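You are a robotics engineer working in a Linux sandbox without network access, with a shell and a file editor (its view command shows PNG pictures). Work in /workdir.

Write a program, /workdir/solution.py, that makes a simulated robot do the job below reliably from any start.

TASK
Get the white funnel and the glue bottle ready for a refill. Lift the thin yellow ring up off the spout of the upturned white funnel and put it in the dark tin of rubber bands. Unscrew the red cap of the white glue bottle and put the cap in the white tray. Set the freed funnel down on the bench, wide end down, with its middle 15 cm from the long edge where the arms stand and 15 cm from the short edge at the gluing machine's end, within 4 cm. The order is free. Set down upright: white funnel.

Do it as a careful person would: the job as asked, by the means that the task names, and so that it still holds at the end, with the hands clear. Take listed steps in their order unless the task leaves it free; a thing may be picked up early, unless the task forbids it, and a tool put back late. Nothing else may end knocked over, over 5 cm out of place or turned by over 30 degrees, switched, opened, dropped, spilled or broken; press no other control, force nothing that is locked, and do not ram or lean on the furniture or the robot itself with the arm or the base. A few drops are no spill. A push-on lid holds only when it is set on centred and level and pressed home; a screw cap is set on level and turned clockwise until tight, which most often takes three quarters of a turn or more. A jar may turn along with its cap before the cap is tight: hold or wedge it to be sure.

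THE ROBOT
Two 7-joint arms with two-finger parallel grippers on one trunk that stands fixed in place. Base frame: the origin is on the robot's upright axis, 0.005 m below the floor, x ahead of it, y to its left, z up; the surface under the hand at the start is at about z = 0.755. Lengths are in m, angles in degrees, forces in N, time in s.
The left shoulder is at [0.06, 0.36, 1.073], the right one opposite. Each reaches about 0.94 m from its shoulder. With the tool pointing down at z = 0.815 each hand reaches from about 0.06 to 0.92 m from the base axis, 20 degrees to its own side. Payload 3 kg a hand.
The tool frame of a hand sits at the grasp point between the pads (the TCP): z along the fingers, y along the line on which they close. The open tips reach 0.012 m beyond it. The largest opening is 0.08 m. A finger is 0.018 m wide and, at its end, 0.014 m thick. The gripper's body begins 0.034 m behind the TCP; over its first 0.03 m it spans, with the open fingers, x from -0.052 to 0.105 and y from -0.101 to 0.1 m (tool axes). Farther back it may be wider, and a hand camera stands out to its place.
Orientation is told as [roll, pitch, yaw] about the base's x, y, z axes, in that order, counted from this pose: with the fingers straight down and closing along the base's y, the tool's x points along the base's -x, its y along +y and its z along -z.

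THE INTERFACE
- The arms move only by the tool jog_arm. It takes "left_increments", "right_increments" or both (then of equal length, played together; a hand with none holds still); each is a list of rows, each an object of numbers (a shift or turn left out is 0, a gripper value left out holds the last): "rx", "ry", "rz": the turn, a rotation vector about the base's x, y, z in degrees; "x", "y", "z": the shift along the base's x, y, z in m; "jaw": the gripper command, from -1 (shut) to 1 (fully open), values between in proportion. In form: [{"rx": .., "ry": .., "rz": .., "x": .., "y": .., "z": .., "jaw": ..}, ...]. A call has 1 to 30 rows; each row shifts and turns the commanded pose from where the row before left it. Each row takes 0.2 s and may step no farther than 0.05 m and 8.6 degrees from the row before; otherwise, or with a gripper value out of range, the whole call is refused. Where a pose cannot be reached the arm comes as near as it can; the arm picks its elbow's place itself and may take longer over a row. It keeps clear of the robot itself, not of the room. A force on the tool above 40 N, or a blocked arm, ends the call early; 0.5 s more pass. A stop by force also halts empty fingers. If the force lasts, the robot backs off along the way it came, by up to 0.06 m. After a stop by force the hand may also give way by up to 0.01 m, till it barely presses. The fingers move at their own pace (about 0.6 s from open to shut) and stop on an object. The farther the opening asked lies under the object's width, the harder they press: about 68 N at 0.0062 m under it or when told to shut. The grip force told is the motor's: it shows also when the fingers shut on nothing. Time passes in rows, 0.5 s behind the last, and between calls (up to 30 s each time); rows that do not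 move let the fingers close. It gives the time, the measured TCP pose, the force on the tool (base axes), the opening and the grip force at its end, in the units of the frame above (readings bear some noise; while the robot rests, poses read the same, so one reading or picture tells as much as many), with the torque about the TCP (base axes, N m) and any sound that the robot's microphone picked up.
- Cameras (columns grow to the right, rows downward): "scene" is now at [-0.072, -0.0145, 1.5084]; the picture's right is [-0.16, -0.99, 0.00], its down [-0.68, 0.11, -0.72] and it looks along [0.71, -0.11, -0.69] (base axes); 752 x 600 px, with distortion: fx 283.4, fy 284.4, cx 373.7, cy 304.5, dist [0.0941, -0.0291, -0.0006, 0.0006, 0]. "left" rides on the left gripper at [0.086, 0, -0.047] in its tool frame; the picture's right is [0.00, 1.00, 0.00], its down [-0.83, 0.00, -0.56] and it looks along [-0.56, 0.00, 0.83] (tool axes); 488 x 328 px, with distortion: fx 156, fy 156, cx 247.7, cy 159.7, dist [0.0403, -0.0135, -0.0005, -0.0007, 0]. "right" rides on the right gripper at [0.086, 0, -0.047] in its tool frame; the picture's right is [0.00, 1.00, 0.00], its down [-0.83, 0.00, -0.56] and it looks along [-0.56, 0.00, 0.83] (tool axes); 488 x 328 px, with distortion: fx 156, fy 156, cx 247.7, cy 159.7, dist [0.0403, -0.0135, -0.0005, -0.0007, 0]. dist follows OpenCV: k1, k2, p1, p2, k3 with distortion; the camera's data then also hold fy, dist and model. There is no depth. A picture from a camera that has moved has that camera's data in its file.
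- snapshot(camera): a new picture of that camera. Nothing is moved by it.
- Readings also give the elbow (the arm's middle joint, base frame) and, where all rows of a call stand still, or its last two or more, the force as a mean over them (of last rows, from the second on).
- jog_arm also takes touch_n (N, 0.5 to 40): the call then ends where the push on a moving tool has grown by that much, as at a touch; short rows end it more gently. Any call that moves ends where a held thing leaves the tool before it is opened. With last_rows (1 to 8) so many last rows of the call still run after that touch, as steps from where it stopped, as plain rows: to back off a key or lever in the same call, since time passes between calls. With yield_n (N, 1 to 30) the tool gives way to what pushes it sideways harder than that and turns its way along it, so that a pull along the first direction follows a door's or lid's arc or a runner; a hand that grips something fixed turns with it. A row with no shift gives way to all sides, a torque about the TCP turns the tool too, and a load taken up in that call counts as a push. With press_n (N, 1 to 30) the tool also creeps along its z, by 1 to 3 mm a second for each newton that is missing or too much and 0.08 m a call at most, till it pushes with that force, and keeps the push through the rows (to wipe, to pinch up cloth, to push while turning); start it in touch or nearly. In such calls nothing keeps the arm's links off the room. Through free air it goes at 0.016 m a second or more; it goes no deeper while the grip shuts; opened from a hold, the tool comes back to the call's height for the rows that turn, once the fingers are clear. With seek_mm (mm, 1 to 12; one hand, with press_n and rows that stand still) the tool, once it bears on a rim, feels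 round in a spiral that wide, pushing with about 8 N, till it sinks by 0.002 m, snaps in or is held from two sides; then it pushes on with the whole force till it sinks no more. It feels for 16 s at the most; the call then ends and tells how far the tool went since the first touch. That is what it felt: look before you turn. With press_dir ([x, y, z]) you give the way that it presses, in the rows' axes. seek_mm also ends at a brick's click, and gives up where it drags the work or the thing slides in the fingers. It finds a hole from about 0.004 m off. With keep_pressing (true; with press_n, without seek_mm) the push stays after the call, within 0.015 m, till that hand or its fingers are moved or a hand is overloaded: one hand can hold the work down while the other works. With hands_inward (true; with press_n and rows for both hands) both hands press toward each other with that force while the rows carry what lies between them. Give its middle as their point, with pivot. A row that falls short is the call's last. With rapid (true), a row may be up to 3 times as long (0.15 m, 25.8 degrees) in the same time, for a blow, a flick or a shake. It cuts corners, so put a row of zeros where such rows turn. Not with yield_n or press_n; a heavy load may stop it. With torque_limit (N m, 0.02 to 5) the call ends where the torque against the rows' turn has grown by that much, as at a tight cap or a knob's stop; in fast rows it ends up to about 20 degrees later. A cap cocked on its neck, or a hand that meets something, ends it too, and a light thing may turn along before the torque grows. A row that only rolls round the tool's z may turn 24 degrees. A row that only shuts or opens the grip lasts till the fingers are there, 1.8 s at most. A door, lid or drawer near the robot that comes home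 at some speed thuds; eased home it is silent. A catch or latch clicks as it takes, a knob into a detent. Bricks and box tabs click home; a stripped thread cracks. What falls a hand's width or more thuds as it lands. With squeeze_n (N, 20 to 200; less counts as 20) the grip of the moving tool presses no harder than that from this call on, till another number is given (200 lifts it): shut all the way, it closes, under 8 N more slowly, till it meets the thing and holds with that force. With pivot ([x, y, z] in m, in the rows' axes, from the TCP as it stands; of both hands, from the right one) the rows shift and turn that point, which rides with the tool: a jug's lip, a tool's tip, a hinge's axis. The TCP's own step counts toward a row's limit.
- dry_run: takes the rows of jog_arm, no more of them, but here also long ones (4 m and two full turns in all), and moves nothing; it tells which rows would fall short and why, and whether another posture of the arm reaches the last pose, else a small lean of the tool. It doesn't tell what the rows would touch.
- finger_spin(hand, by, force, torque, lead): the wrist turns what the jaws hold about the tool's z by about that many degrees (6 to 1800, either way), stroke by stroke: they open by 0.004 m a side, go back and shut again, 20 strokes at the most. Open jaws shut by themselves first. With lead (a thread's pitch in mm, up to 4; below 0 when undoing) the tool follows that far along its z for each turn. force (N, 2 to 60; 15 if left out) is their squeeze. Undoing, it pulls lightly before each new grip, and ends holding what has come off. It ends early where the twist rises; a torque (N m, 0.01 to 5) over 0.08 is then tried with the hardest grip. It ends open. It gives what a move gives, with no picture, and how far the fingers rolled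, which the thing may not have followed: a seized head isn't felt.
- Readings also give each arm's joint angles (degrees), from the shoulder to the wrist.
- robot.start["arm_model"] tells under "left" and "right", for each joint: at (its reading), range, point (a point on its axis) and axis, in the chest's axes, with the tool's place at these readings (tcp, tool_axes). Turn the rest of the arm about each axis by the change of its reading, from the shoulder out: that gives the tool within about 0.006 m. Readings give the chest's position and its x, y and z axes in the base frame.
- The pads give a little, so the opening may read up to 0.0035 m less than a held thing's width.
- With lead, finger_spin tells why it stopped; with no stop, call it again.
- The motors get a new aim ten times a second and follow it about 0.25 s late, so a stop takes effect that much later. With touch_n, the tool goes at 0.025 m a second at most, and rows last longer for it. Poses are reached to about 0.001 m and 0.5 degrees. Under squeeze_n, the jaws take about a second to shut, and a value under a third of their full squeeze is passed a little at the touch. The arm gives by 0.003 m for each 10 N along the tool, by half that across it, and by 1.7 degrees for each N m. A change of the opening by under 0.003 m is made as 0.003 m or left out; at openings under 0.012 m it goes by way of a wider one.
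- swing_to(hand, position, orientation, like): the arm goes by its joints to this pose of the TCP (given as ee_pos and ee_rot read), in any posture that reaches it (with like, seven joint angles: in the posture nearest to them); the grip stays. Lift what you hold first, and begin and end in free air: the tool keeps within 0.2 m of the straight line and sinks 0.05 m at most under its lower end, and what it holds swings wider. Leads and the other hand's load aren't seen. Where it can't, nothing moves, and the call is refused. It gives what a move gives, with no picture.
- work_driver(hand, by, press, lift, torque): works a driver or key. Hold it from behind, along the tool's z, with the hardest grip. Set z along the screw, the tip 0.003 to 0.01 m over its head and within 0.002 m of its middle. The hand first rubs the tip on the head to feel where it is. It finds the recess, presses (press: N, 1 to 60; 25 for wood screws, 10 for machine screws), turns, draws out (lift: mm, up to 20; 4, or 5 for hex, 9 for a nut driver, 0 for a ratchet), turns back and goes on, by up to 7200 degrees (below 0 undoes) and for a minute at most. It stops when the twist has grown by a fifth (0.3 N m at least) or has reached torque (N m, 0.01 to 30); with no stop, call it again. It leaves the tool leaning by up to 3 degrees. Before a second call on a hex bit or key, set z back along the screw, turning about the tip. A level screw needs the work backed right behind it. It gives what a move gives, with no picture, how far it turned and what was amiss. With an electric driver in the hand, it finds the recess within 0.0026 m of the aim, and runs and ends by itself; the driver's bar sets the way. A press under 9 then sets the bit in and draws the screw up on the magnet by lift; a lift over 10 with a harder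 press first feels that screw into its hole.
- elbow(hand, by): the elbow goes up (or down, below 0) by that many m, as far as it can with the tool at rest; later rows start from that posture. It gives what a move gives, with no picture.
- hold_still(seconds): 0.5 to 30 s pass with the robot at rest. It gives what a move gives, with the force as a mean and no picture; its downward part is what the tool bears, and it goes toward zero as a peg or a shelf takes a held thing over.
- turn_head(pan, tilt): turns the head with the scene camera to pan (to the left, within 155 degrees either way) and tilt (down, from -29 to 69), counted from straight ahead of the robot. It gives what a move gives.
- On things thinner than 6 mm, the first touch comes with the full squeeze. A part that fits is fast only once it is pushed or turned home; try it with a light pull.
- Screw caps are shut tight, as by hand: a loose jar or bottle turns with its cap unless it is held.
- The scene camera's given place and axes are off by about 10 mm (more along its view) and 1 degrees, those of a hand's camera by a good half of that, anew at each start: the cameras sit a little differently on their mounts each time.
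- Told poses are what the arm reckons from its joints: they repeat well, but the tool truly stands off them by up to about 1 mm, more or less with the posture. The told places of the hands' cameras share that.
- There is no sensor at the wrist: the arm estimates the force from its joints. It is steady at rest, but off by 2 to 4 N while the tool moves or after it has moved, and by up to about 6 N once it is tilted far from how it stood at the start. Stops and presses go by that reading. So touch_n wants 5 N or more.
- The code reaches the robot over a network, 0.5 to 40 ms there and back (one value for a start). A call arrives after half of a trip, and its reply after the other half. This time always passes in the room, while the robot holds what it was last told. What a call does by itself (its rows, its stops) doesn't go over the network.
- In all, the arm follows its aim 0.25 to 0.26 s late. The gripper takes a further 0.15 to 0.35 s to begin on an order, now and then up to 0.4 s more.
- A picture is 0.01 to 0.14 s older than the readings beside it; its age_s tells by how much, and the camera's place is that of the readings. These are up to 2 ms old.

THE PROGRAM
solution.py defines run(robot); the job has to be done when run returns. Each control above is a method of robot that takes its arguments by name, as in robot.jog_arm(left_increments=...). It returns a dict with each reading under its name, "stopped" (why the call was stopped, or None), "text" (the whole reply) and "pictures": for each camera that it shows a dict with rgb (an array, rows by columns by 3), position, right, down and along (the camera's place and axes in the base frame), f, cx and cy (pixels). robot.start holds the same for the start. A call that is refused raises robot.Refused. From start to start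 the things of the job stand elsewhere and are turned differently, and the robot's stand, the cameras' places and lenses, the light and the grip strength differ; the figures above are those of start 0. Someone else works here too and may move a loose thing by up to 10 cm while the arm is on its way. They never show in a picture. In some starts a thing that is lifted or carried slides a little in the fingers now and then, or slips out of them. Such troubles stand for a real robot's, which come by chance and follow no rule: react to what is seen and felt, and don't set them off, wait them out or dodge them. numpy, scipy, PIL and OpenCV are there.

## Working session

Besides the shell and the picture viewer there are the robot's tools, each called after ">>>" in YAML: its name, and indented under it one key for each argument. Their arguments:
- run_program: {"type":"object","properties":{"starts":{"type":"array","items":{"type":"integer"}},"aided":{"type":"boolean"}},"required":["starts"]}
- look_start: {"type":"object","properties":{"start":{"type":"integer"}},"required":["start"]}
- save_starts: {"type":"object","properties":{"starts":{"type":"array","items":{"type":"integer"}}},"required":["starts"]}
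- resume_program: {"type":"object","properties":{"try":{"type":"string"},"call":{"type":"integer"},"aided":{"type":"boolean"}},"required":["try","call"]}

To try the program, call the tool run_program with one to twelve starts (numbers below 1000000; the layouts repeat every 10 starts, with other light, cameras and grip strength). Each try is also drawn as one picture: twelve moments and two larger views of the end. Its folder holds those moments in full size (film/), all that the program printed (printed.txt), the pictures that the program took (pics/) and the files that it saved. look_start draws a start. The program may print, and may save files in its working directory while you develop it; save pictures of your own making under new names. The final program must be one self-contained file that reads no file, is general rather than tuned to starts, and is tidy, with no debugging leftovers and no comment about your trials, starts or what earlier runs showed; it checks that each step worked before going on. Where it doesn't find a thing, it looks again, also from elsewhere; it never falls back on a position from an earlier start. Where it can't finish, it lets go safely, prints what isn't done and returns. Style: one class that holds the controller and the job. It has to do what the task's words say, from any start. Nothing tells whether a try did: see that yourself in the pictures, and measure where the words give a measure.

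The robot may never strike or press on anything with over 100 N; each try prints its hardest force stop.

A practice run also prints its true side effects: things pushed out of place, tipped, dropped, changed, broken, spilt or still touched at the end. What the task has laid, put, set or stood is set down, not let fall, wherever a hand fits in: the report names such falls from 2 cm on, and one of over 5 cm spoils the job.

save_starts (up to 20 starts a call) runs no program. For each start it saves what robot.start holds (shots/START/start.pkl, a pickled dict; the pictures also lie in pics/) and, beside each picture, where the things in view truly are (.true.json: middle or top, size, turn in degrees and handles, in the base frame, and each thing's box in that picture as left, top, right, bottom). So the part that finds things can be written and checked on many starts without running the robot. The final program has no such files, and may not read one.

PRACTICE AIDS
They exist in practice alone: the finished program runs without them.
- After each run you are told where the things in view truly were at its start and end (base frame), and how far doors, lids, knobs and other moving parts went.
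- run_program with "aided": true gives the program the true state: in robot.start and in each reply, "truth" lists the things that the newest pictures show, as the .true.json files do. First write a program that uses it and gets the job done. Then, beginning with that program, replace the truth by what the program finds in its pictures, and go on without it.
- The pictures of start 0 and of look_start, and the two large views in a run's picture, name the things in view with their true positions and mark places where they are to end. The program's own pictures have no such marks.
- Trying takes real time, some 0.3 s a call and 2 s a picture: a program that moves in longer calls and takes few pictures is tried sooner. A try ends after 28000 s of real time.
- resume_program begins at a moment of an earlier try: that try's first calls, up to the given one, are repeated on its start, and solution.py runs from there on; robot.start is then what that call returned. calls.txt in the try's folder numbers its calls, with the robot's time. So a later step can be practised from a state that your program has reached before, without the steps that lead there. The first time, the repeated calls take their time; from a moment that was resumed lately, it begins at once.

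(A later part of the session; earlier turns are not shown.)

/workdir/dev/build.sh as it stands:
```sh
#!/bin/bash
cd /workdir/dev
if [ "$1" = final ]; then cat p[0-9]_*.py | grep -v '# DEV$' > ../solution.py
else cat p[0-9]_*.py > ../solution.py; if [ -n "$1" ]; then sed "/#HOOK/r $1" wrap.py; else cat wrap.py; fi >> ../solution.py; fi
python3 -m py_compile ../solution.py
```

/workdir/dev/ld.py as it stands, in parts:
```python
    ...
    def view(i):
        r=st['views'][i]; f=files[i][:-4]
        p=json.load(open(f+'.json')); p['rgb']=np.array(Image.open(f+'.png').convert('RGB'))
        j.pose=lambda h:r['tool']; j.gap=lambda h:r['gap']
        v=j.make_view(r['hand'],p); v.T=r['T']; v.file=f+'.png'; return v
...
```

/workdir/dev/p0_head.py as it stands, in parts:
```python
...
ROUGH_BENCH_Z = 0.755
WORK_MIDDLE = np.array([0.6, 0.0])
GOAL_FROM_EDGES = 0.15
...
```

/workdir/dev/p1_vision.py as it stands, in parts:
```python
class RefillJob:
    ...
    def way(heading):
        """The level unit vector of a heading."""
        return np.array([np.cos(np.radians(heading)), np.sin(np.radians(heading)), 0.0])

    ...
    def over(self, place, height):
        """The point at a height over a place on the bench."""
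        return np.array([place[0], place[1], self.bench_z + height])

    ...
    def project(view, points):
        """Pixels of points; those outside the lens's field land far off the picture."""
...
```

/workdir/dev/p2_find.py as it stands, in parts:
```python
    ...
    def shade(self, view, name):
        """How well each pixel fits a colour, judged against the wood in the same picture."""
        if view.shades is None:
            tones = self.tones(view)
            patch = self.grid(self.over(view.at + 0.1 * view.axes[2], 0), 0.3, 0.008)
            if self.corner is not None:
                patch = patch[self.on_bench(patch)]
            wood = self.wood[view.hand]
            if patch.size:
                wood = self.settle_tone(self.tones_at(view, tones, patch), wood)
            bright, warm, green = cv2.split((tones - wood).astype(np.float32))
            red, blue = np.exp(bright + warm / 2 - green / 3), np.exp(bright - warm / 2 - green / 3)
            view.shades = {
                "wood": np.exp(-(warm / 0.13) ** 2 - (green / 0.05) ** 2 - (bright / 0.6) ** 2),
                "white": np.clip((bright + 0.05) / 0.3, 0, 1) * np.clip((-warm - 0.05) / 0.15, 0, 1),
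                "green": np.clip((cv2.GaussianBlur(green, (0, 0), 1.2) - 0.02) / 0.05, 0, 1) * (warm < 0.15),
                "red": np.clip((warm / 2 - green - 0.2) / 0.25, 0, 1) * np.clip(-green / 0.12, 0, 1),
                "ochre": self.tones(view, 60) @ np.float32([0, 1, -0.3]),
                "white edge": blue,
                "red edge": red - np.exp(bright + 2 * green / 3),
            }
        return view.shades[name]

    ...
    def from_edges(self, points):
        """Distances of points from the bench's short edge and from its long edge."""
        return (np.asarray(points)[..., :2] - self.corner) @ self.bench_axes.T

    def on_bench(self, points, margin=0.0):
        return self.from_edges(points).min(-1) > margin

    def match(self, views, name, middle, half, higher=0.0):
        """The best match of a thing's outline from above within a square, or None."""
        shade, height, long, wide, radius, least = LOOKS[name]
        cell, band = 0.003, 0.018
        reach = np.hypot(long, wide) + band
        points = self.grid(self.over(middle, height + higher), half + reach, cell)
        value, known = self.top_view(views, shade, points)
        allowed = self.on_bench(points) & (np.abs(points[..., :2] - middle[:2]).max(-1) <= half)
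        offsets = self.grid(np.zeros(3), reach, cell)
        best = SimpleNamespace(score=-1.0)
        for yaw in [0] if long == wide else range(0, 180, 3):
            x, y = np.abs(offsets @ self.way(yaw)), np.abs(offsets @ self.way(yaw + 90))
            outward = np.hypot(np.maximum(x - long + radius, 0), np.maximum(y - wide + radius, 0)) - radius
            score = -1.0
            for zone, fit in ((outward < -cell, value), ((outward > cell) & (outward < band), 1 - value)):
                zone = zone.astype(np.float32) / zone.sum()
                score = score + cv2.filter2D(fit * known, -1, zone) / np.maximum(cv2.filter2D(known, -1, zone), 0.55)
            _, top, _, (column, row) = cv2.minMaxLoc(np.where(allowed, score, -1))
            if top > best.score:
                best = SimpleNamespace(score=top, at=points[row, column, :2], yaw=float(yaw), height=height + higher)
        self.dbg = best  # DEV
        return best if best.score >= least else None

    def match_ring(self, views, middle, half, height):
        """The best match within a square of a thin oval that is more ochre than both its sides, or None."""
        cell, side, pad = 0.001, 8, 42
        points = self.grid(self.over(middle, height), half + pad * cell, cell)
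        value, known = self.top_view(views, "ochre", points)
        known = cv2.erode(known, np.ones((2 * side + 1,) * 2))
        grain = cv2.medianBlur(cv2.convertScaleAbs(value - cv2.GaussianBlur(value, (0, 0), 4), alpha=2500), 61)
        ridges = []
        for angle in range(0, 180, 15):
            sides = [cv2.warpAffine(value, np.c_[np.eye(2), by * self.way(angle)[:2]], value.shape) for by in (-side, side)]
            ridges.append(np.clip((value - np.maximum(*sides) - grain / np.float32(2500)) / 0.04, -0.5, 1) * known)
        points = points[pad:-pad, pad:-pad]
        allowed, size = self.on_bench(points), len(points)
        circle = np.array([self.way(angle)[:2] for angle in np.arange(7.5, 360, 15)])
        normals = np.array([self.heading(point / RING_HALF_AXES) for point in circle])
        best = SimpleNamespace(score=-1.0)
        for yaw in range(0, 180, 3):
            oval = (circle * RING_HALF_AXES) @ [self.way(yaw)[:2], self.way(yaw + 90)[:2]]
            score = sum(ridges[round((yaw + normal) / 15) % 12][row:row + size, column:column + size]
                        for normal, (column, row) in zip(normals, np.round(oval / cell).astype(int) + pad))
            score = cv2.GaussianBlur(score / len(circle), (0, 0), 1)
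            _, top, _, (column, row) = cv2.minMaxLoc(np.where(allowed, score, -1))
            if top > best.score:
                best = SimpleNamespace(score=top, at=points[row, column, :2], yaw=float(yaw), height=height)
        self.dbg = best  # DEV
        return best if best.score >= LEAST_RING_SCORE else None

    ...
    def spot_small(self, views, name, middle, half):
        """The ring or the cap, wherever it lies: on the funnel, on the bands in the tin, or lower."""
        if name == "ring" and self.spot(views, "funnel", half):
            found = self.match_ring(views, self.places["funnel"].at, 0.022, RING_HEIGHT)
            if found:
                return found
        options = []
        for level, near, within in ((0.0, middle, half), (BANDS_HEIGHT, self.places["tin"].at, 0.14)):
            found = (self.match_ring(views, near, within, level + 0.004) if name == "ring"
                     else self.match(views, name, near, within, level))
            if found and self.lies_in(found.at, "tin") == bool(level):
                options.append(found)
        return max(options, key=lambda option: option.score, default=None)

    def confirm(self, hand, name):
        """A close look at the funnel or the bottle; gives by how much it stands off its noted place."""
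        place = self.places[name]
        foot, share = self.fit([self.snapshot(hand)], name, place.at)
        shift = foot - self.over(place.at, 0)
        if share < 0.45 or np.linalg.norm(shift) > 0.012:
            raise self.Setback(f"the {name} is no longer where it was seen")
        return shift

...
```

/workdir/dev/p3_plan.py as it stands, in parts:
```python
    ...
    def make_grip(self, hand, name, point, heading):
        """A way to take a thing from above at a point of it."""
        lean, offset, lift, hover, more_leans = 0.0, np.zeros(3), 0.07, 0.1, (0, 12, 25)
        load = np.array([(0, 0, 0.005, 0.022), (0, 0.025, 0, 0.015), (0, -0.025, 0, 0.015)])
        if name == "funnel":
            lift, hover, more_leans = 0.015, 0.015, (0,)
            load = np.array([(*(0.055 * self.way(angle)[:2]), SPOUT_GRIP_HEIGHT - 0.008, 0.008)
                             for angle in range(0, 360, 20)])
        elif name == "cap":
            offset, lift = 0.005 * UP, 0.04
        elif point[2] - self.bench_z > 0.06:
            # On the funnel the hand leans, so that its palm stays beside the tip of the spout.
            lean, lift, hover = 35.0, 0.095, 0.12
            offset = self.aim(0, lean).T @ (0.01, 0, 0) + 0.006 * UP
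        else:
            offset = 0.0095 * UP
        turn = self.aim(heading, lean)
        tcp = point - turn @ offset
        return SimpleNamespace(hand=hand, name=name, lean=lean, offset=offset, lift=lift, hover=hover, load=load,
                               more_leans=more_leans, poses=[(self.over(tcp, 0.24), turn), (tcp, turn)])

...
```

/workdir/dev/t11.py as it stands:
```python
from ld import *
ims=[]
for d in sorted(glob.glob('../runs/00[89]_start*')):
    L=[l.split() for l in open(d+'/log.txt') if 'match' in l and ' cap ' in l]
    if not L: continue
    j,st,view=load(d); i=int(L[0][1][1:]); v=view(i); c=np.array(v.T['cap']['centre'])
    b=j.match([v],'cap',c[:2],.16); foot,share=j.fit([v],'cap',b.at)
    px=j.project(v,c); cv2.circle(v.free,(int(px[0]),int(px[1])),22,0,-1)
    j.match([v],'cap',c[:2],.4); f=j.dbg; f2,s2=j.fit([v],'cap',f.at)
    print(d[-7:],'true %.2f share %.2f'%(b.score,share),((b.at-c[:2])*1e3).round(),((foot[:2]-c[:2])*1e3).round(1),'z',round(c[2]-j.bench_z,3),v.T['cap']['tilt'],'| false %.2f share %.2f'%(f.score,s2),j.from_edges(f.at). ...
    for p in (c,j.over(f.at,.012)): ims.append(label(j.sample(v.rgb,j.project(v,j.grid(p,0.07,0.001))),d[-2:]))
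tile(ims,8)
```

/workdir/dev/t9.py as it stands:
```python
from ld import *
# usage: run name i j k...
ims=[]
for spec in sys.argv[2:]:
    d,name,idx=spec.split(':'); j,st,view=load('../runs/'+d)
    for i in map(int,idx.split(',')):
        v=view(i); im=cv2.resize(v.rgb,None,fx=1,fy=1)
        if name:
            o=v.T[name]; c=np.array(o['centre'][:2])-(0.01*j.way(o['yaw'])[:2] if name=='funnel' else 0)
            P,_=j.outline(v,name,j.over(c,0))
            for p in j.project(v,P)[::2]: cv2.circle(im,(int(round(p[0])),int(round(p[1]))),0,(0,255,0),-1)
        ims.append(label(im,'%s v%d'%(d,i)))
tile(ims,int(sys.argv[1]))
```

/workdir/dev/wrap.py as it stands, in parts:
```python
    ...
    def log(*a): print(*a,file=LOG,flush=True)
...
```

View /workdir/dev/m.png

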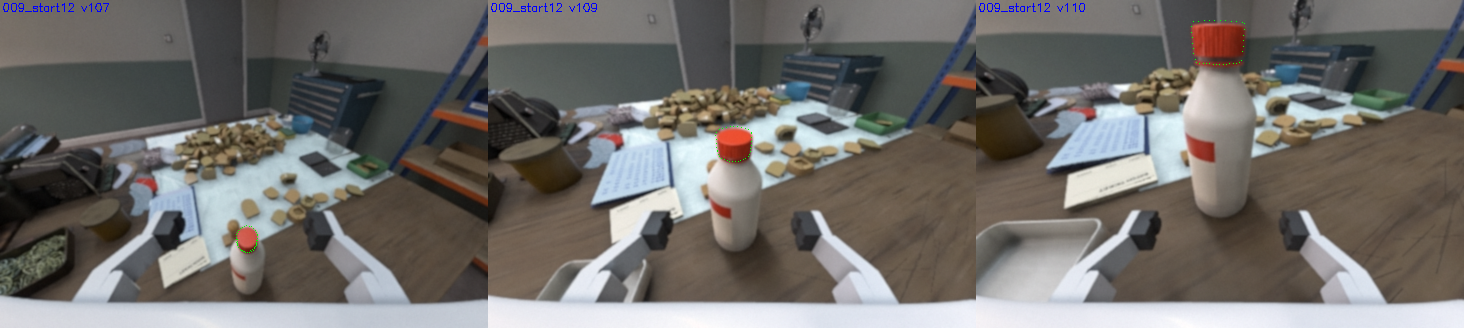

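```bash
cd /workdir/dev; grep -E 'match.* cap |TRUTH red|match.* tray' ../runs/009_start14/log.txt | tail -8; sed -i 's/b=j.match(\[v\],.cap.,c\[:2\],.16); /b=j.match([v],"cap",j.places["tray"].at,.16); c=c if np.linalg.norm(c[:2]-b.at)<.02 and c[2]-j.bench_z<.03 else j.over(b.at,.012); /' t11.py; python3 t11.py && echo ok
```

```text
      TRUTH red bottle cap [0.725, -0.035, 0.796] 134.0 1
      TRUTH red bottle cap [0.725, -0.035, 0.768] 134.0 1
   match v96 tray 0.68 h 0.026 ok [0.72, -0.075] 87.0 err [0.0, 2.0]
   match v96 cap 0.16 h 0.012 NO [0.719, -0.031] 0.0 err [-4.3, 2.6]
   match v96 cap 0.14 h 0.040 NO [0.708, -0.024] 0.0 err [-15.0, 10.0]
   match v97 tray 0.80 h 0.026 ok [0.72, -0.075] 87.0 err [0.0, 2.0]
   match v97 cap 0.86 h 0.012 ok [0.722, -0.031] 0.0 err [-1.3, 2.6]
   match v97 cap 0.66 h 0.040 ok [0.72, -0.027] 0.0 err [-3.0, 7.0]
start10 true 0.99 share 1.00 [ 1. -2.] [ 3.6 -1.9] z 0.011 0 | false 0.68 share 0.68 [0.5  0.64]
start11 true 0.98 share 1.00 [1. 1.] [ 1.4 -0.3] z 0.011 0 | false 0.02 share 0.00 [0.36 0.59]
start13 true 0.98 share 1.00 [ 3. -2.] [ 2.9 -1.6] z 0.012 0 | false 0.68 share 0.00 [0.5  0.65]Traceback (most recent call last):
  File "/workdir/dev/t11.py", line 7, in <module>
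    b=j.match([v],"cap",j.places["tray"].at,.16); c=c if np.linalg.norm(c[:2]-b.at)<.02 and c[2]-j.bench_z<.03 else j.over(b.at,.012); foot,share=j.fit([v],'cap',b.at)
                                                                              ^^^^
AttributeError: 'NoneType' object has no attribute 'at'
```

```bash
cd /workdir/dev; sed -i "s/if 'match' in l and ' cap ' in l\]/if 'match' in l and ' cap ' in l and ' ok ' in l]/" t11.py; python3 t11.py | tail -5; cp m.png m1.png; python3 t9.py 2 009_start14::96,97; python3 - <<'EOF'
from PIL import Image
a=Image.open('m1.png');b=Image.open('m.png');M=Image.new('RGB',(max(a.width,b.width),a.height+b.height));M.paste(a,(0,0));M.paste(b,(0,a.height));M.save('m.png')
EOF
```

```text
start14 true 0.86 share 1.00 [0. 4.] [-0.2  2.8] z 0.012 0 | false 0.71 share 0.38 [0.49 0.64]
start16 true 0.81 share 1.00 [-1.  1.] [ 2.3 -1. ] z 0.011 0 | false 0.67 share 0.43 [0.51 0.63]
start18 true 0.95 share 1.00 [-1. -2.] [ 1.2 -1.3] z 0.013 0 | false 0.75 share 0.49 [0.5  0.65]
start19 true 0.96 share 1.00 [ 0. -1.] [ 1.1 -0.4] z 0.012 0 | false 0.63 share 0.67 [0.5  0.65]
start45 true 0.98 share 1.00 [ 0. -2.] [ 0.1 -1. ] z 0.011 0 | false 0.67 share 0.38 [0.5  0.64]
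```

View /workdir/dev/m.png

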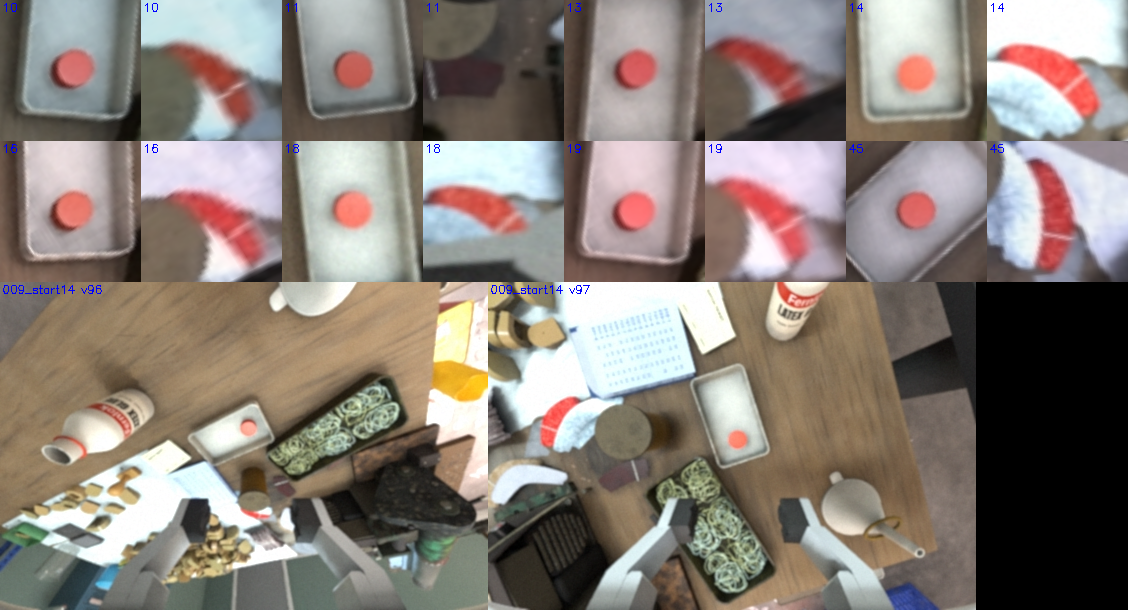

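```bash
cd /workdir/dev; cat > ed.py <<'EOF'
def sub(f,a,b,n=1):
    s=open('/workdir/dev/'+f).read(); assert s.count(a)==n,(f,a,s.count(a)); open('/workdir/dev/'+f,'w').write(s.replace(a,b))
def block(f,start,end,new):
    s=open('/workdir/dev/'+f).read(); a=s.index(start); b=s.index(end,a+1) if end else len(s); open('/workdir/dev/'+f,'w').write(s[:a]+new+s[b:])
EOF
python3 - <<'EOF'
from ed import *
f='p2_find.py'
sub(f,'(warm / 2 - green - 0.2) / 0.25','(warm / 2 - green - 0.13) / 0.22')
sub(f,'allowed = self.on_bench(points) & (np.abs','allowed = self.in_work_area(points) & (np.abs')
sub(f,'allowed, size = self.on_bench(points), len(points)','allowed, size = self.in_work_area(points), len(points)')
sub(f,'''    def match(self, views''','''    def in_work_area(self, points):
        return self.on_bench(points) & (self.from_edges(points)[..., 1] < WORK_DEPTH)

    def match(self, views''')
sub(f,'''        options = []
        for level''','''        if name == "cap":
            views = [self.hide_bottle(view) for view in views]
        options = []
        for level''')
sub(f,'''    def confirm(self''','''    def hide_bottle(self, view):
        """A copy of a view in which the bottle, with its red label and collar, is masked."""
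        pixels = self.project(view, [self.over(self.places["bottle"].at, height) + 0.038 * self.way(angle)
                                     for height in (0.02, 0.06, 0.1, 0.13, 0.16) for angle in range(0, 360, 30)])
        pixels, free = pixels[pixels[:, 0] > -999].astype(np.int32), view.free.copy()
        if len(pixels) > 2:
            cv2.fillConvexPoly(free, cv2.convexHull(pixels), 0)
        return SimpleNamespace(**{**vars(view), "free": free})

    def confirm(self''')
sub('p0_head.py','WORK_MIDDLE = np.array([0.6, 0.0])','WORK_MIDDLE, WORK_DEPTH = np.array([0.6, 0.0]), 0.57')
EOF
./build.sh; cat > rep.py <<'EOF'
import sys,glob,pickle,re,numpy as np
for d in sorted(glob.glob('/workdir/runs/%s_start*'%sys.argv[1])):
    L=open(d+'/log.txt').read().splitlines()
    print(d.split('/')[-1],'|',open(d+'/printed.txt').read().strip().replace('\n',' / ')[:300])
    for l in L:
        if ('STOP' in l and 'come off' not in l and 'touch' not in l) or 'REFUSED' in l or 'Error' in l: print('    ',l[:60],'...',l[-130:])
EOF
```

```text
(no output)
```

>>> run_program:
  starts: [20,21,12,23,24,25,55,26,17,28,29,22]
  aided: true

```text
start 20: the program ran to its end; ended at 599 s after 294 calls; force stops 0; side effects: glue bottle tipped; spilled 180 ml or g; glue bottle was pushed out of place; glue bottle is still touched; something was spilt; picture: runs/010_start20/film.png
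truly, at the start (base frame, m): yellow pull ring middle [0.468, 0.224, 0.816], turned -90.0 degrees; rubber band tin middle [0.85, 0.166, 0.761], turned 110.0 degrees; glue bottle middle [0.543, -0.083, 0.826], turned 44.0 degrees; white work tray middle [0.767, -0.033, 0.757], turned 95.0 degrees; white funnel middle [0.468, 0.214, 0.805], turned -90.0 degrees; bench back strip top [0.602, -0.355, 0.742], turned 95.0 degrees; red bottle cap middle [0.543, -0.083, 0.906], turned 44.0 degrees; tangle of rubber bands middle [0.793, 0.235, 0.762], turned 110.0 degrees; roller gluing machine plug middle [0.596, 0.349, 0.632], turned -175.0 degrees; tangle of rubber bands middle [0.849, 0.256, 0.762], turned 110.0 degrees
truly, at the end (base frame, m): yellow pull ring middle [0.842, 0.204, 0.778], turned 111.0 degrees; rubber band tin middle [0.857, 0.167, 0.761], turned 109.0 degrees; glue bottle middle [0.443, -0.462, 1.103], turned 90.0 degrees; white work tray middle [0.768, -0.034, 0.757], turned 95.0 degrees; white funnel middle [0.571, 0.185, 0.805], turned -90.0 degrees; bench back strip top [0.602, -0.355, 0.742], turned 95.0 degrees
truly, parts that move: roller head turns from 0 (shut) to 9 (open) degrees: -0 at the start, -0 to -0 on the way, -0 at the end
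Setback: the ring is not in the left hand
Setback: the ring is not in the left hand
Setback: the ring is not in the left hand
Setback: the ring is not in the left hand
Setback: no way on with the cap
Setback: no way on with the cap
Done.

start 21: the program ran to its end; ended at 276 s after 175 calls; force stops 1, the hardest at 40 N; side effects: glue bottle tipped; spilled 6 ml or g; glue bottle was pushed out of place; glue bottle was dropped, not set down; something was spilt; picture: runs/010_start21/film.png
truly, at the start (base frame, m): yellow pull ring middle [0.561, -0.052, 0.822], turned -173.0 degrees; rubber band tin middle [0.822, -0.006, 0.768], turned 98.0 degrees; glue bottle middle [0.406, -0.22, 0.833], turned -68.0 degrees; white work tray middle [0.699, -0.184, 0.764], turned 83.0 degrees; white funnel middle [0.551, -0.054, 0.811], turned -173.0 degrees; bench back strip top [0.47, -0.464, 0.749], turned 83.0 degrees; red bottle cap middle [0.406, -0.22, 0.912], turned -68.0 degrees; tangle of rubber bands middle [0.78, 0.074, 0.768], turned 98.0 degrees; tangle of rubber bands middle [0.84, 0.082, 0.768], turned 98.0 degrees; tangle of rubber bands middle [0.792, -0.012, 0.768], turned 98.0 degrees; tangle of rubber bands middle [0.852, -0.002, 0.768], turned 98.0 degrees; batch card middle [0.665, -0.366, 0.758], turned 92.0 degrees; glued block of batch cards middle [0.66, -0.37, 0.754], turned 85.0 degrees; tangle of rubber bands middle [0.804, -0.095, 0.768], turned 98.0 degrees; rubber stamp middle [0.642, -0.494, 0.789], turned 83.0 degrees; tangle of rubber bands middle [0.863, -0.086, 0.768], turned 98.0 degrees
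truly, at the end (base frame, m): yellow pull ring middle [0.831, -0.048, 0.786], turned -83.0 degrees; rubber band tin middle [0.822, -0.006, 0.768], turned 98.0 degrees; glue bottle middle [0.674, -0.147, 0.808], turned 87.0 degrees; white work tray middle [0.707, -0.175, 0.764], turned 90.0 degrees; white funnel middle [0.549, 0.08, 0.811], turned -174.0 degrees; bench back strip top [0.47, -0.464, 0.749], turned 83.0 degrees; rubber stamp middle [0.642, -0.494, 0.789], turned 83.0 degrees; batch card middle [0.665, -0.366, 0.758], turned 92.0 degrees; glued block of batch cards middle [0.66, -0.37, 0.754], turned 85.0 degrees; small shoe heel middle [0.624, -0.639, 0.758], turned -71.0 degrees; large shoe heel middle [0.698, -0.579, 0.761], turned -6.0 degrees; large shoe heel middle [0.603, -0.691, 0.756], turned 86.0 degrees
truly, parts that move: power knob turns from 0 (shut) to 90 (open) degrees: 0 at the start, 0 to 0 on the way, 0 at the end
Setback: the ring is not in the right hand
Setback: the right hand fell short of its aim
Done.

start 12: the program ran to its end; ended at 336 s after 241 calls; force stops 0; side effects: yellow pull ring was let fall 4 cm into its place; picture: runs/010_start12/film.png
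truly, at the start (base frame, m): yellow pull ring middle [0.418, 0.149, 0.826], turned 126.0 degrees; rubber band tin middle [0.773, 0.201, 0.772], turned 110.0 degrees; glue bottle middle [0.605, -0.317, 0.837], turned 118.0 degrees; white work tray middle [0.532, -0.126, 0.768], turned 162.0 degrees; white funnel middle [0.412, 0.158, 0.815], turned 126.0 degrees; bench back strip top [0.522, -0.318, 0.753], turned 95.0 degrees; red bottle cap middle [0.605, -0.317, 0.916], turned 118.0 degrees; batch card middle [0.693, -0.183, 0.762], turned 104.0 degrees; tangle of rubber bands middle [0.716, 0.271, 0.772], turned 110.0 degrees; glued block of batch cards middle [0.689, -0.188, 0.758], turned 97.0 degrees; rubber stamp middle [0.697, -0.313, 0.793], turned 95.0 degrees; tangle of rubber bands middle [0.745, 0.19, 0.772], turned 110.0 degrees; tangle of rubber bands middle [0.773, 0.291, 0.772], turned 110.0 degrees; tangle of rubber bands middle [0.801, 0.211, 0.772], turned 110.0 degrees; tangle of rubber bands middle [0.774, 0.111, 0.772], turned 110.0 degrees; glue pot lid middle [0.845, -0.007, 0.836], turned 95.0 degrees
truly, at the end (base frame, m): yellow pull ring middle [0.761, 0.136, 0.789], turned -137.0 degrees; rubber band tin middle [0.773, 0.201, 0.772], turned 110.0 degrees; glue bottle middle [0.605, -0.317, 0.837], turned 117.0 degrees; white work tray middle [0.532, -0.126, 0.768], turned 162.0 degrees; white funnel middle [0.49, 0.241, 0.815], turned 126.0 degrees; bench back strip top [0.522, -0.318, 0.753], turned 95.0 degrees; large shoe heel middle [0.699, -0.514, 0.76], turned 98.0 degrees; small shoe heel middle [0.708, -0.459, 0.762], turned -60.0 degrees; rubber stamp middle [0.697, -0.313, 0.793], turned 95.0 degrees; medium shoe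 heel middle [0.72, -0.574, 0.763], turned 116.0 degrees
truly, parts that move: power knob turns from 0 (shut) to 90 (open) degrees: 0 at the start, 0 to 0 on the way, 0 at the end
Setback: the ring is not in the left hand
Setback: the ring is not in the left hand
Setback: the ring is not in the left hand
Setback: the ring is not in the left hand
Setback: the ring is not in the left hand
Done.

start 23: the program ran to its end; ended at 324 s after 240 calls; force stops 0; side effects: pull ring was dropped, not set down; small funnel was dropped, not set down; picture: runs/010_start23/film.png
truly, at the start (base frame, m): yellow pull ring middle [0.523, 0.05, 0.82], turned 28.0 degrees; rubber band tin middle [0.792, 0.158, 0.766], turned 110.0 degrees; glue bottle middle [0.476, -0.104, 0.831], turned 87.0 degrees; white work tray middle [0.708, -0.04, 0.762], turned 95.0 degrees; white funnel middle [0.531, 0.055, 0.81], turned 28.0 degrees; bench back strip top [0.541, -0.361, 0.747], turned 95.0 degrees; red bottle cap middle [0.476, -0.104, 0.911], turned 87.0 degrees; batch card middle [0.711, -0.225, 0.756], turned 104.0 degrees; glued block of batch cards middle [0.708, -0.231, 0.752], turned 97.0 degrees; rubber stamp middle [0.716, -0.355, 0.788], turned 95.0 degrees; glue pot lid middle [0.864, -0.05, 0.831], turned 95.0 degrees; tally sheet middle [0.845, -0.201, 0.761], its own corners [[0.936, -0.263, 0.761], [0.934, -0.135, 0.761], [0.754, -0.138, 0.762], [0.756, -0.266, 0.76]], 100% lying open; tally book middle [0.861, -0.201, 0.755], turned 91.0 degrees; large shoe heel middle [0.787, -0.427, 0.76], turned 5.0 degrees; yellow glue pot middle [0.864, -0.05, 0.79], turned 95.0 degrees; tangle of rubber bands middle [0.735, 0.228, 0.767],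 turned 110.0 degrees
truly, at the end (base frame, m): yellow pull ring middle [0.778, 0.198, 0.781], turned 109.0 degrees; rubber band tin middle [0.793, 0.159, 0.766], turned 110.0 degrees; glue bottle middle [0.476, -0.104, 0.831], turned 88.0 degrees; white work tray middle [0.708, -0.04, 0.762], turned 95.0 degrees; white funnel middle [0.515, 0.199, 0.81], turned 70.0 degrees; bench back strip top [0.541, -0.361, 0.747], turned 95.0 degrees; rubber stamp middle [0.716, -0.355, 0.788], turned 95.0 degrees; small shoe heel middle [0.727, -0.501, 0.757], turned -60.0 degrees; large shoe heel middle [0.717, -0.557, 0.755], turned 98.0 degrees
truly, parts that move: roller head turns from 0 (shut) to 9 (open) degrees: -0 at the start, -0 to -0 on the way, -0 at the end
Setback: the ring is not in the left hand
Setback: the ring is not in the left hand
Setback: the funnel is not in the left hand
Setback: the funnel was not found
Done.

start 24: the program ran to its end; ended at 203 s after 143 calls; force stops 0; side effects: none; picture: runs/010_start24/film.png
truly, at the start (base frame, m): yellow pull ring middle [0.47, 0.109, 0.83], turned -84.0 degrees; rubber band tin middle [0.83, 0.109, 0.775], turned 102.0 degrees; glue bottle middle [0.564, -0.208, 0.84], turned 173.0 degrees; white work tray middle [0.72, -0.076, 0.771], turned 87.0 degrees; white funnel middle [0.471, 0.099, 0.819], turned -84.0 degrees; bench back strip top [0.51, -0.372, 0.756], turned 87.0 degrees; red bottle cap middle [0.564, -0.208, 0.92], turned 173.0 degrees; rubber stamp middle [0.685, -0.39, 0.797], turned 87.0 degrees; batch card middle [0.698, -0.261, 0.765], turned 96.0 degrees; glued block of batch cards middle [0.694, -0.265, 0.761], turned 89.0 degrees
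truly, at the end (base frame, m): yellow pull ring middle [0.822, 0.146, 0.792], turned 14.0 degrees; rubber band tin middle [0.83, 0.109, 0.775], turned 102.0 degrees; glue bottle middle [0.564, -0.208, 0.84], turned 173.0 degrees; white work tray middle [0.719, -0.076, 0.771], turned 88.0 degrees; white funnel middle [0.558, 0.167, 0.819], turned -84.0 degrees; bench back strip top [0.51, -0.372, 0.756], turned 87.0 degrees; rubber stamp middle [0.685, -0.39, 0.797], turned 87.0 degrees; small shoe heel middle [0.676, -0.536, 0.766], turned -67.0 degrees; large shoe heel middle [0.659, -0.59, 0.764], turned 90.0 degrees; medium shoe heel middle [0.673, -0.652, 0.767], turned 108.0 degrees
truly, parts that move: roller head turns from 0 (shut) to 9 (open) degrees: -0 at the start, -0 to -0 on the way, -0 at the end
Done.

start 25: the program ran to its end; ended at 299 s after 245 calls; force stops 0; side effects: none; picture: runs/010_start25/film.png
truly, at the start (base frame, m): yellow pull ring middle [0.585, -0.047, 0.816], turned 103.0 degrees; rubber band tin middle [0.808, 0.147, 0.762], turned 108.0 degrees; glue bottle middle [0.441, -0.353, 0.827], turned -168.0 degrees; white work tray middle [0.717, -0.048, 0.758], turned 93.0 degrees; white funnel middle [0.583, -0.038, 0.805], turned 103.0 degrees; bench back strip top [0.537, -0.362, 0.743], turned 93.0 degrees; red bottle cap middle [0.441, -0.353, 0.906], turned -168.0 degrees; tangle of rubber bands middle [0.753, 0.219, 0.762], turned 108.0 degrees; tangle of rubber bands middle [0.78, 0.137, 0.762], turned 108.0 degrees; batch card middle [0.713, -0.233, 0.752], turned 102.0 degrees; rubber stamp middle [0.712, -0.363, 0.783], turned 93.0 degrees; glued block of batch cards middle [0.709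, -0.238, 0.748], turned 95.0 degrees; tangle of rubber bands middle [0.811, 0.237, 0.762], turned 108.0 degrees; tangle of rubber bands middle [0.805, 0.057, 0.762], turned 108.0 degrees; tangle of rubber bands middle [0.836, 0.157, 0.762], turned 108.0 degrees; tangle of rubber bands middle [0.862, 0.076, 0.762], turned 108.0 degrees
truly, at the end (base frame, m): yellow pull ring middle [0.821, 0.102, 0.78], turned -164.0 degrees; rubber band tin middle [0.808, 0.147, 0.762], turned 108.0 degrees; glue bottle middle [0.441, -0.353, 0.827], turned -168.0 degrees; white work tray middle [0.717, -0.048, 0.758], turned 93.0 degrees; white funnel middle [0.528, 0.199, 0.805], turned 108.0 degrees; bench back strip top [0.537, -0.362, 0.743], turned 93.0 degrees; red bottle cap middle [0.441, -0.353, 0.906], turned -168.0 degrees; rubber stamp middle [0.712, -0.363, 0.783], turned 93.0 degrees; small shoe heel middle [0.718, -0.509, 0.752], turned -62.0 degrees; large shoe heel middle [0.707, -0.565, 0.751], turned 96.0 degrees
Setback: the ring is not in the left hand
Setback: the left hand fell short of its aim
Setback: the bottle is no longer where it was seen
Setback: the bottle is no longer where it was seen
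Setback: the bottle is no longer where it was seen
Setback: the bottle is no longer where it was seen
Setback: the bottle is no longer where it was seen
Setback: the bottle is no longer where it was seen
Not done: the cap is not in the tray

start 55: the program ran to its end; ended at 491 s after 360 calls; force stops 0; side effects: none; picture: runs/010_start55/film.png
truly, at the start (base frame, m): yellow pull ring middle [0.607, 0.035, 0.821], turned 148.0 degrees; rubber band tin middle [0.626, 0.33, 0.767], turned 153.0 degrees; glue bottle middle [0.72, -0.284, 0.832], turned -123.0 degrees; white work tray middle [0.7, 0.127, 0.763], turned 138.0 degrees; white funnel middle [0.598, 0.04, 0.81], turned 148.0 degrees; bench back strip top [0.795, -0.222, 0.748], turned 138.0 degrees; red bottle cap middle [0.72, -0.284, 0.911], turned -123.0 degrees; tangle of rubber bands middle [0.537, 0.342, 0.767], turned 153.0 degrees; tangle of rubber bands middle [0.613, 0.302, 0.767], turned 153.0 degrees; tangle of rubber bands middle [0.564, 0.395, 0.767], turned 153.0 degrees; tangle of rubber bands middle [0.688, 0.264, 0.767], turned 153.0 degrees; tangle of rubber bands middle [0.64, 0.356, 0.767], turned 153.0 degrees; tangle of rubber bands middle [0.715, 0.317, 0.767], turned 153.0 degrees; glue pot lid middle [0.821, 0.226, 0.831], turned 138.0 degrees
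truly, at the end (base frame, m): yellow pull ring middle [0.593, 0.35, 0.766], turned -73.0 degrees; rubber band tin middle [0.628, 0.329, 0.767], turned 153.0 degrees; glue bottle middle [0.722, -0.285, 0.832], turned -126.0 degrees; white work tray middle [0.7, 0.127, 0.763], turned 138.0 degrees; white funnel middle [0.391, 0.166, 0.81], turned 146.0 degrees; bench back strip top [0.795, -0.222, 0.748], turned 138.0 degrees; tangle of rubber bands middle [0.566, 0.395, 0.767], turned 153.0 degrees; black gap knob middle [0.676, 0.727, 0.948], turned to -0.0 degrees (shut 0.0, open 360.0); tangle of rubber bands middle [0.538, 0.341, 0.767], turned 153.0 degrees; roller head middle [0.729, 0.627, 0.885], turned to -0.0 degrees (shut 0.0, open 9.0); tangle of rubber bands middle [0.642, 0.356, 0.767], turned 153.0 degrees; tangle of rubber bands middle [0.617, 0.301, 0.767], turned 153.0 degrees; leather strip middle [0.694, 0.418, 0.749], turned 164.0 degrees
truly, parts that move: black gap knob turns from 0 (shut) to 360 (open) degrees: -0 at the start, -0 to -0 on the way, -0 at the end; roller head turns from 0 (shut) to 9 (open) degrees: -0 at the start, -0 to -0 on the way, -0 at the end
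Setback: the ring was not found
Setback: the ring was not found
Setback: the ring was not found
Setback: the ring was not found
Setback: the ring was not found
Setback: the ring was not found
Not done: the ring is not in the tin

start 26: the program ran to its end; ended at 223 s after 158 calls; force stops 0; side effects: none; picture: runs/010_start26/film.png
truly, at the start (base frame, m): yellow pull ring middle [0.458, 0.202, 0.823], turned 89.0 degrees; rubber band tin middle [0.811, 0.097, 0.769], turned 103.0 degrees; glue bottle middle [0.533, -0.039, 0.834], turned -7.0 degrees; white work tray middle [0.703, -0.089, 0.765], turned 88.0 degrees; white funnel middle [0.458, 0.212, 0.812], turned 89.0 degrees; bench back strip top [0.498, -0.388, 0.75], turned 88.0 degrees; red bottle cap middle [0.533, -0.039, 0.913], turned -7.0 degrees; glue pot lid middle [0.857, -0.118, 0.833], turned 88.0 degrees; batch card middle [0.684, -0.274, 0.758], turned 97.0 degrees; glued block of batch cards middle [0.68, -0.279, 0.755], turned 90.0 degrees; yellow glue pot middle [0.857, -0.118, 0.792], turned 88.0 degrees; tally sheet middle [0.82, -0.266, 0.764], its own corners [[0.902, -0.338, 0.763], [0.916, -0.211, 0.764], [0.737, -0.193, 0.764], [0.723, -0.32, 0.763]], 100% lying open; tangle of rubber bands middle [0.8, 0.008, 0.769], turned 103.0 degrees; tally book middle [0.835, -0.268, 0.757], turned 84.0 degrees; rubber stamp middle [0.673, -0.404, 0.79], turned 88.0 degrees; tangle of rubber bands middle [0.859, 0.021, 0.769], turned 103.0 degrees
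truly, at the end (base frame, m): yellow pull ring middle [0.814, 0.052, 0.786], turned -162.0 degrees; rubber band tin middle [0.81, 0.097, 0.769], turned 103.0 degrees; glue bottle middle [0.533, -0.039, 0.834], turned -7.0 degrees; white work tray middle [0.704, -0.09, 0.765], turned 88.0 degrees; white funnel middle [0.536, 0.173, 0.812], turned 93.0 degrees; bench back strip top [0.498, -0.388, 0.75], turned 88.0 degrees; rubber stamp middle [0.673, -0.404, 0.79], turned 88.0 degrees; small shoe heel middle [0.666, -0.55, 0.759], turned -67.0 degrees; large shoe heel middle [0.65, -0.603, 0.757], turned 91.0 degrees; large shoe heel middle [0.735, -0.483, 0.762], turned -1.0 degrees; medium shoe heel middle [0.664, -0.666, 0.76], turned 109.0 degrees
truly, parts that move: power knob turns from 0 (shut) to 90 (open) degrees: 0 at the start, 0 to 0 on the way, 0 at the end
Setback: the ring is not in the left hand
Done.

start 17: the program ran to its end; ended at 231 s after 160 calls; force stops 0; side effects: glue bottle tipped; spilled 181 ml or g; glue bottle was pushed out of place; glue bottle was dropped, not set down; something was spilt; picture: runs/010_start17/film.png
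truly, at the start (base frame, m): yellow pull ring middle [0.397, -0.031, 0.814], turned 4.0 degrees; rubber band tin middle [0.753, 0.192, 0.759], turned 111.0 degrees; glue bottle middle [0.427, -0.307, 0.824], turned 127.0 degrees; white work tray middle [0.673, -0.008, 0.755], turned 96.0 degrees; white funnel middle [0.407, -0.03, 0.803], turned 4.0 degrees; bench back strip top [0.512, -0.332, 0.74], turned 96.0 degrees; red bottle cap middle [0.427, -0.307, 0.904], turned 127.0 degrees; rubber stamp middle [0.687, -0.323, 0.781], turned 96.0 degrees; tangle of rubber bands middle [0.695, 0.261, 0.76], turned 111.0 degrees; tangle of rubber bands middle [0.726, 0.18, 0.76], turned 111.0 degrees; small shoe heel middle [0.701, -0.469, 0.75], turned -58.0 degrees; large shoe heel middle [0.76, -0.394, 0.753], turned 7.0 degrees; large shoe heel middle [0.693, -0.525, 0.748], turned 99.0 degrees; tangle of rubber bands middle [0.756, 0.102, 0.76], turned 111.0 degrees; glued block of batch cards middle [0.677, -0.199, 0.745], turned 98.0 degrees; batch card middle [0.68, -0.193, 0.749], turned 105.0 degrees
truly, at the end (base frame, m): yellow pull ring middle [0.779, 0.15, 0.777], turned 18.0 degrees; rubber band tin middle [0.753, 0.192, 0.759], turned 111.0 degrees; glue bottle middle [0.443, -0.511, 0.773], turned 90.0 degrees; white work tray middle [0.674, -0.008, 0.755], turned 96.0 degrees; white funnel middle [0.483, 0.221, 0.803], turned 12.0 degrees; bench back strip top [0.512, -0.332, 0.74], turned 96.0 degrees; large shoe heel middle [0.693, -0.525, 0.748], turned 99.0 degrees; small shoe heel middle [0.701, -0.469, 0.75], turned -58.0 degrees; rubber stamp middle [0.687, -0.323, 0.781], turned 96.0 degrees; medium shoe heel middle [0.716, -0.584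, 0.751], turned 117.0 degrees
Setback: the ring is not in the left hand
Done.

start 28: the program ran to its end; ended at 210 s after 143 calls; force stops 0; side effects: none; picture: runs/010_start28/film.png
truly, at the start (base frame, m): yellow pull ring middle [0.498, -0.126, 0.818], turned -155.0 degrees; rubber band tin middle [0.812, 0.015, 0.763], turned 99.0 degrees; glue bottle middle [0.457, -0.315, 0.828], turned 125.0 degrees; white work tray middle [0.691, -0.163, 0.759], turned 84.0 degrees; white funnel middle [0.489, -0.13, 0.807], turned -155.0 degrees; bench back strip top [0.464, -0.445, 0.744], turned 84.0 degrees; red bottle cap middle [0.457, -0.315, 0.908], turned 125.0 degrees; rubber stamp middle [0.637, -0.474, 0.785], turned 84.0 degrees; batch card middle [0.658, -0.345, 0.753], turned 93.0 degrees; glued block of batch cards middle [0.653, -0.35, 0.749], turned 86.0 degrees; large shoe heel middle [0.693, -0.558, 0.757], turned -6.0 degrees; small shoe heel middle [0.619, -0.619, 0.754], turned -71.0 degrees; tangle of rubber bands middle [0.77, 0.095, 0.764], turned 99.0 degrees; large shoe heel middle [0.599, -0.671, 0.752], turned 87.0 degrees; tangle of rubber bands middle [0.782, 0.01, 0.764], turned 99.0 degrees; tangle of rubber bands middle [0.829, 0.104, 0.764], turned 99.0 degrees
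truly, at the end (base frame, m): yellow pull ring middle [0.806, 0.055, 0.78], turned -78.0 degrees; rubber band tin middle [0.812, 0.015, 0.763], turned 99.0 degrees; glue bottle middle [0.457, -0.315, 0.828], turned 125.0 degrees; white work tray middle [0.693, -0.158, 0.759], turned 84.0 degrees; white funnel middle [0.533, 0.098, 0.807], turned -155.0 degrees; bench back strip top [0.464, -0.445, 0.744], turned 84.0 degrees; rubber stamp middle [0.637, -0.474, 0.785], turned 84.0 degrees; small shoe heel middle [0.619, -0.619, 0.754], turned -71.0 degrees; glued block of batch cards middle [0.653, -0.35, 0.749], turned 86.0 degrees; batch card middle [0.658, -0.345, 0.753], turned 93.0 degrees; large shoe heel middle [0.599, -0.671, 0.752], turned 87.0 degrees; large shoe heel middle [0.693, -0.558, 0.757], turned -6.0 degrees
truly, parts that move: roller head turns from 0 (shut) to 9 (open) degrees: -0 at the start, -0 to -0 on the way, -0 at the end
Done.

start 29: the program ran to its end; ended at 217 s after 149 calls; force stops 0; side effects: none; picture: runs/010_start29/film.png
truly, at the start (base frame, m): yellow pull ring middle [0.471, 0.021, 0.824], turned -17.0 degrees; rubber band tin middle [0.835, 0.152, 0.77], turned 111.0 degrees; glue bottle middle [0.622, -0.362, 0.835], turned 177.0 degrees; white work tray middle [0.754, -0.048, 0.766], turned 96.0 degrees; white funnel middle [0.481, 0.018, 0.813], turned -17.0 degrees; bench back strip top [0.592, -0.372, 0.751], turned 96.0 degrees; red bottle cap middle [0.622, -0.362, 0.914], turned 177.0 degrees; rubber stamp middle [0.768, -0.363, 0.791], turned 96.0 degrees; batch card middle [0.761, -0.233, 0.76], turned 105.0 degrees; glued block of batch cards middle [0.757, -0.239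, 0.756], turned 98.0 degrees; tangle of rubber bands middle [0.776, 0.221, 0.77], turned 111.0 degrees; tangle of rubber bands middle [0.832, 0.242, 0.77], turned 111.0 degrees; tangle of rubber bands middle [0.807, 0.14, 0.77], turned 111.0 degrees; large shoe heel middle [0.84, -0.434, 0.763], turned 7.0 degrees; small shoe heel middle [0.781, -0.509, 0.76], turned -59.0 degrees; tangle of rubber bands middle [0.863, 0.163, 0.77], turned 111.0 degrees
truly, at the end (base frame, m): yellow pull ring middle [0.851, 0.114, 0.788], turned -71.0 degrees; rubber band tin middle [0.835, 0.152, 0.77], turned 111.0 degrees; glue bottle middle [0.622, -0.364, 0.835], turned -175.0 degrees; white work tray middle [0.752, -0.046, 0.766], turned 96.0 degrees; white funnel middle [0.562, 0.176, 0.813], turned -17.0 degrees; bench back strip top [0.592, -0.372, 0.751], turned 96.0 degrees
Done.

start 22: the program ran to its end; ended at 280 s after 191 calls; force stops 0; side effects: none; picture: runs/010_start22/film.png
truly, at the start (base frame, m): yellow pull ring middle [0.418, 0.15, 0.833], turned 126.0 degrees; rubber band tin middle [0.773, 0.201, 0.779], turned 110.0 degrees; glue bottle middle [0.605, -0.317, 0.844], turned 118.0 degrees; white work tray middle [0.532, -0.125, 0.775], turned 162.0 degrees; white funnel middle [0.412, 0.158, 0.822], turned 126.0 degrees; bench back strip top [0.522, -0.318, 0.76], turned 95.0 degrees; red bottle cap middle [0.605, -0.317, 0.923], turned 118.0 degrees; batch card middle [0.693, -0.182, 0.769], turned 104.0 degrees; tangle of rubber bands middle [0.716, 0.271, 0.779], turned 110.0 degrees; glued block of batch cards middle [0.689, -0.188, 0.765], turned 97.0 degrees; rubber stamp middle [0.697, -0.313, 0.8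], turned 95.0 degrees; tangle of rubber bands middle [0.745, 0.19, 0.779], turned 110.0 degrees; glue pot lid middle [0.845, -0.007, 0.844], turned 95.0 degrees; tangle of rubber bands middle [0.773, 0.292, 0.779], turned 110.0 degrees; tally sheet middle [0.826, -0.158, 0.774], its own corners [[0.917, -0.22, 0.773], [0.915, -0.092, 0.774], [0.735, -0.095, 0.774], [0.737, -0.223, 0.773]], 100% lying open; tangle of rubber bands middle [0.801, 0.212, 0.779], turned 110.0 degrees
truly, at the end (base frame, m): yellow pull ring middle [0.792, 0.151, 0.797], turned -167.0 degrees; rubber band tin middle [0.773, 0.201, 0.779], turned 110.0 degrees; glue bottle middle [0.605, -0.317, 0.844], turned 117.0 degrees; white work tray middle [0.532, -0.125, 0.775], turned 162.0 degrees; white funnel middle [0.49, 0.24, 0.822], turned 127.0 degrees; bench back strip top [0.522, -0.318, 0.76], turned 95.0 degrees; large shoe heel middle [0.699, -0.514, 0.767], turned 98.0 degrees; small shoe heel middle [0.708, -0.458, 0.769], turned -60.0 degrees; rubber stamp middle [0.697, -0.313, 0.8], turned 95.0 degrees; medium shoe heel middle [0.721, -0.574, 0.771], turned 116.0 degrees
truly, parts that move: power knob turns from 0 (shut) to 90 (open) degrees: 0 at the start, 0 to 0 on the way, 0 at the end
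Setback: the ring is not in the left hand
Done.
```

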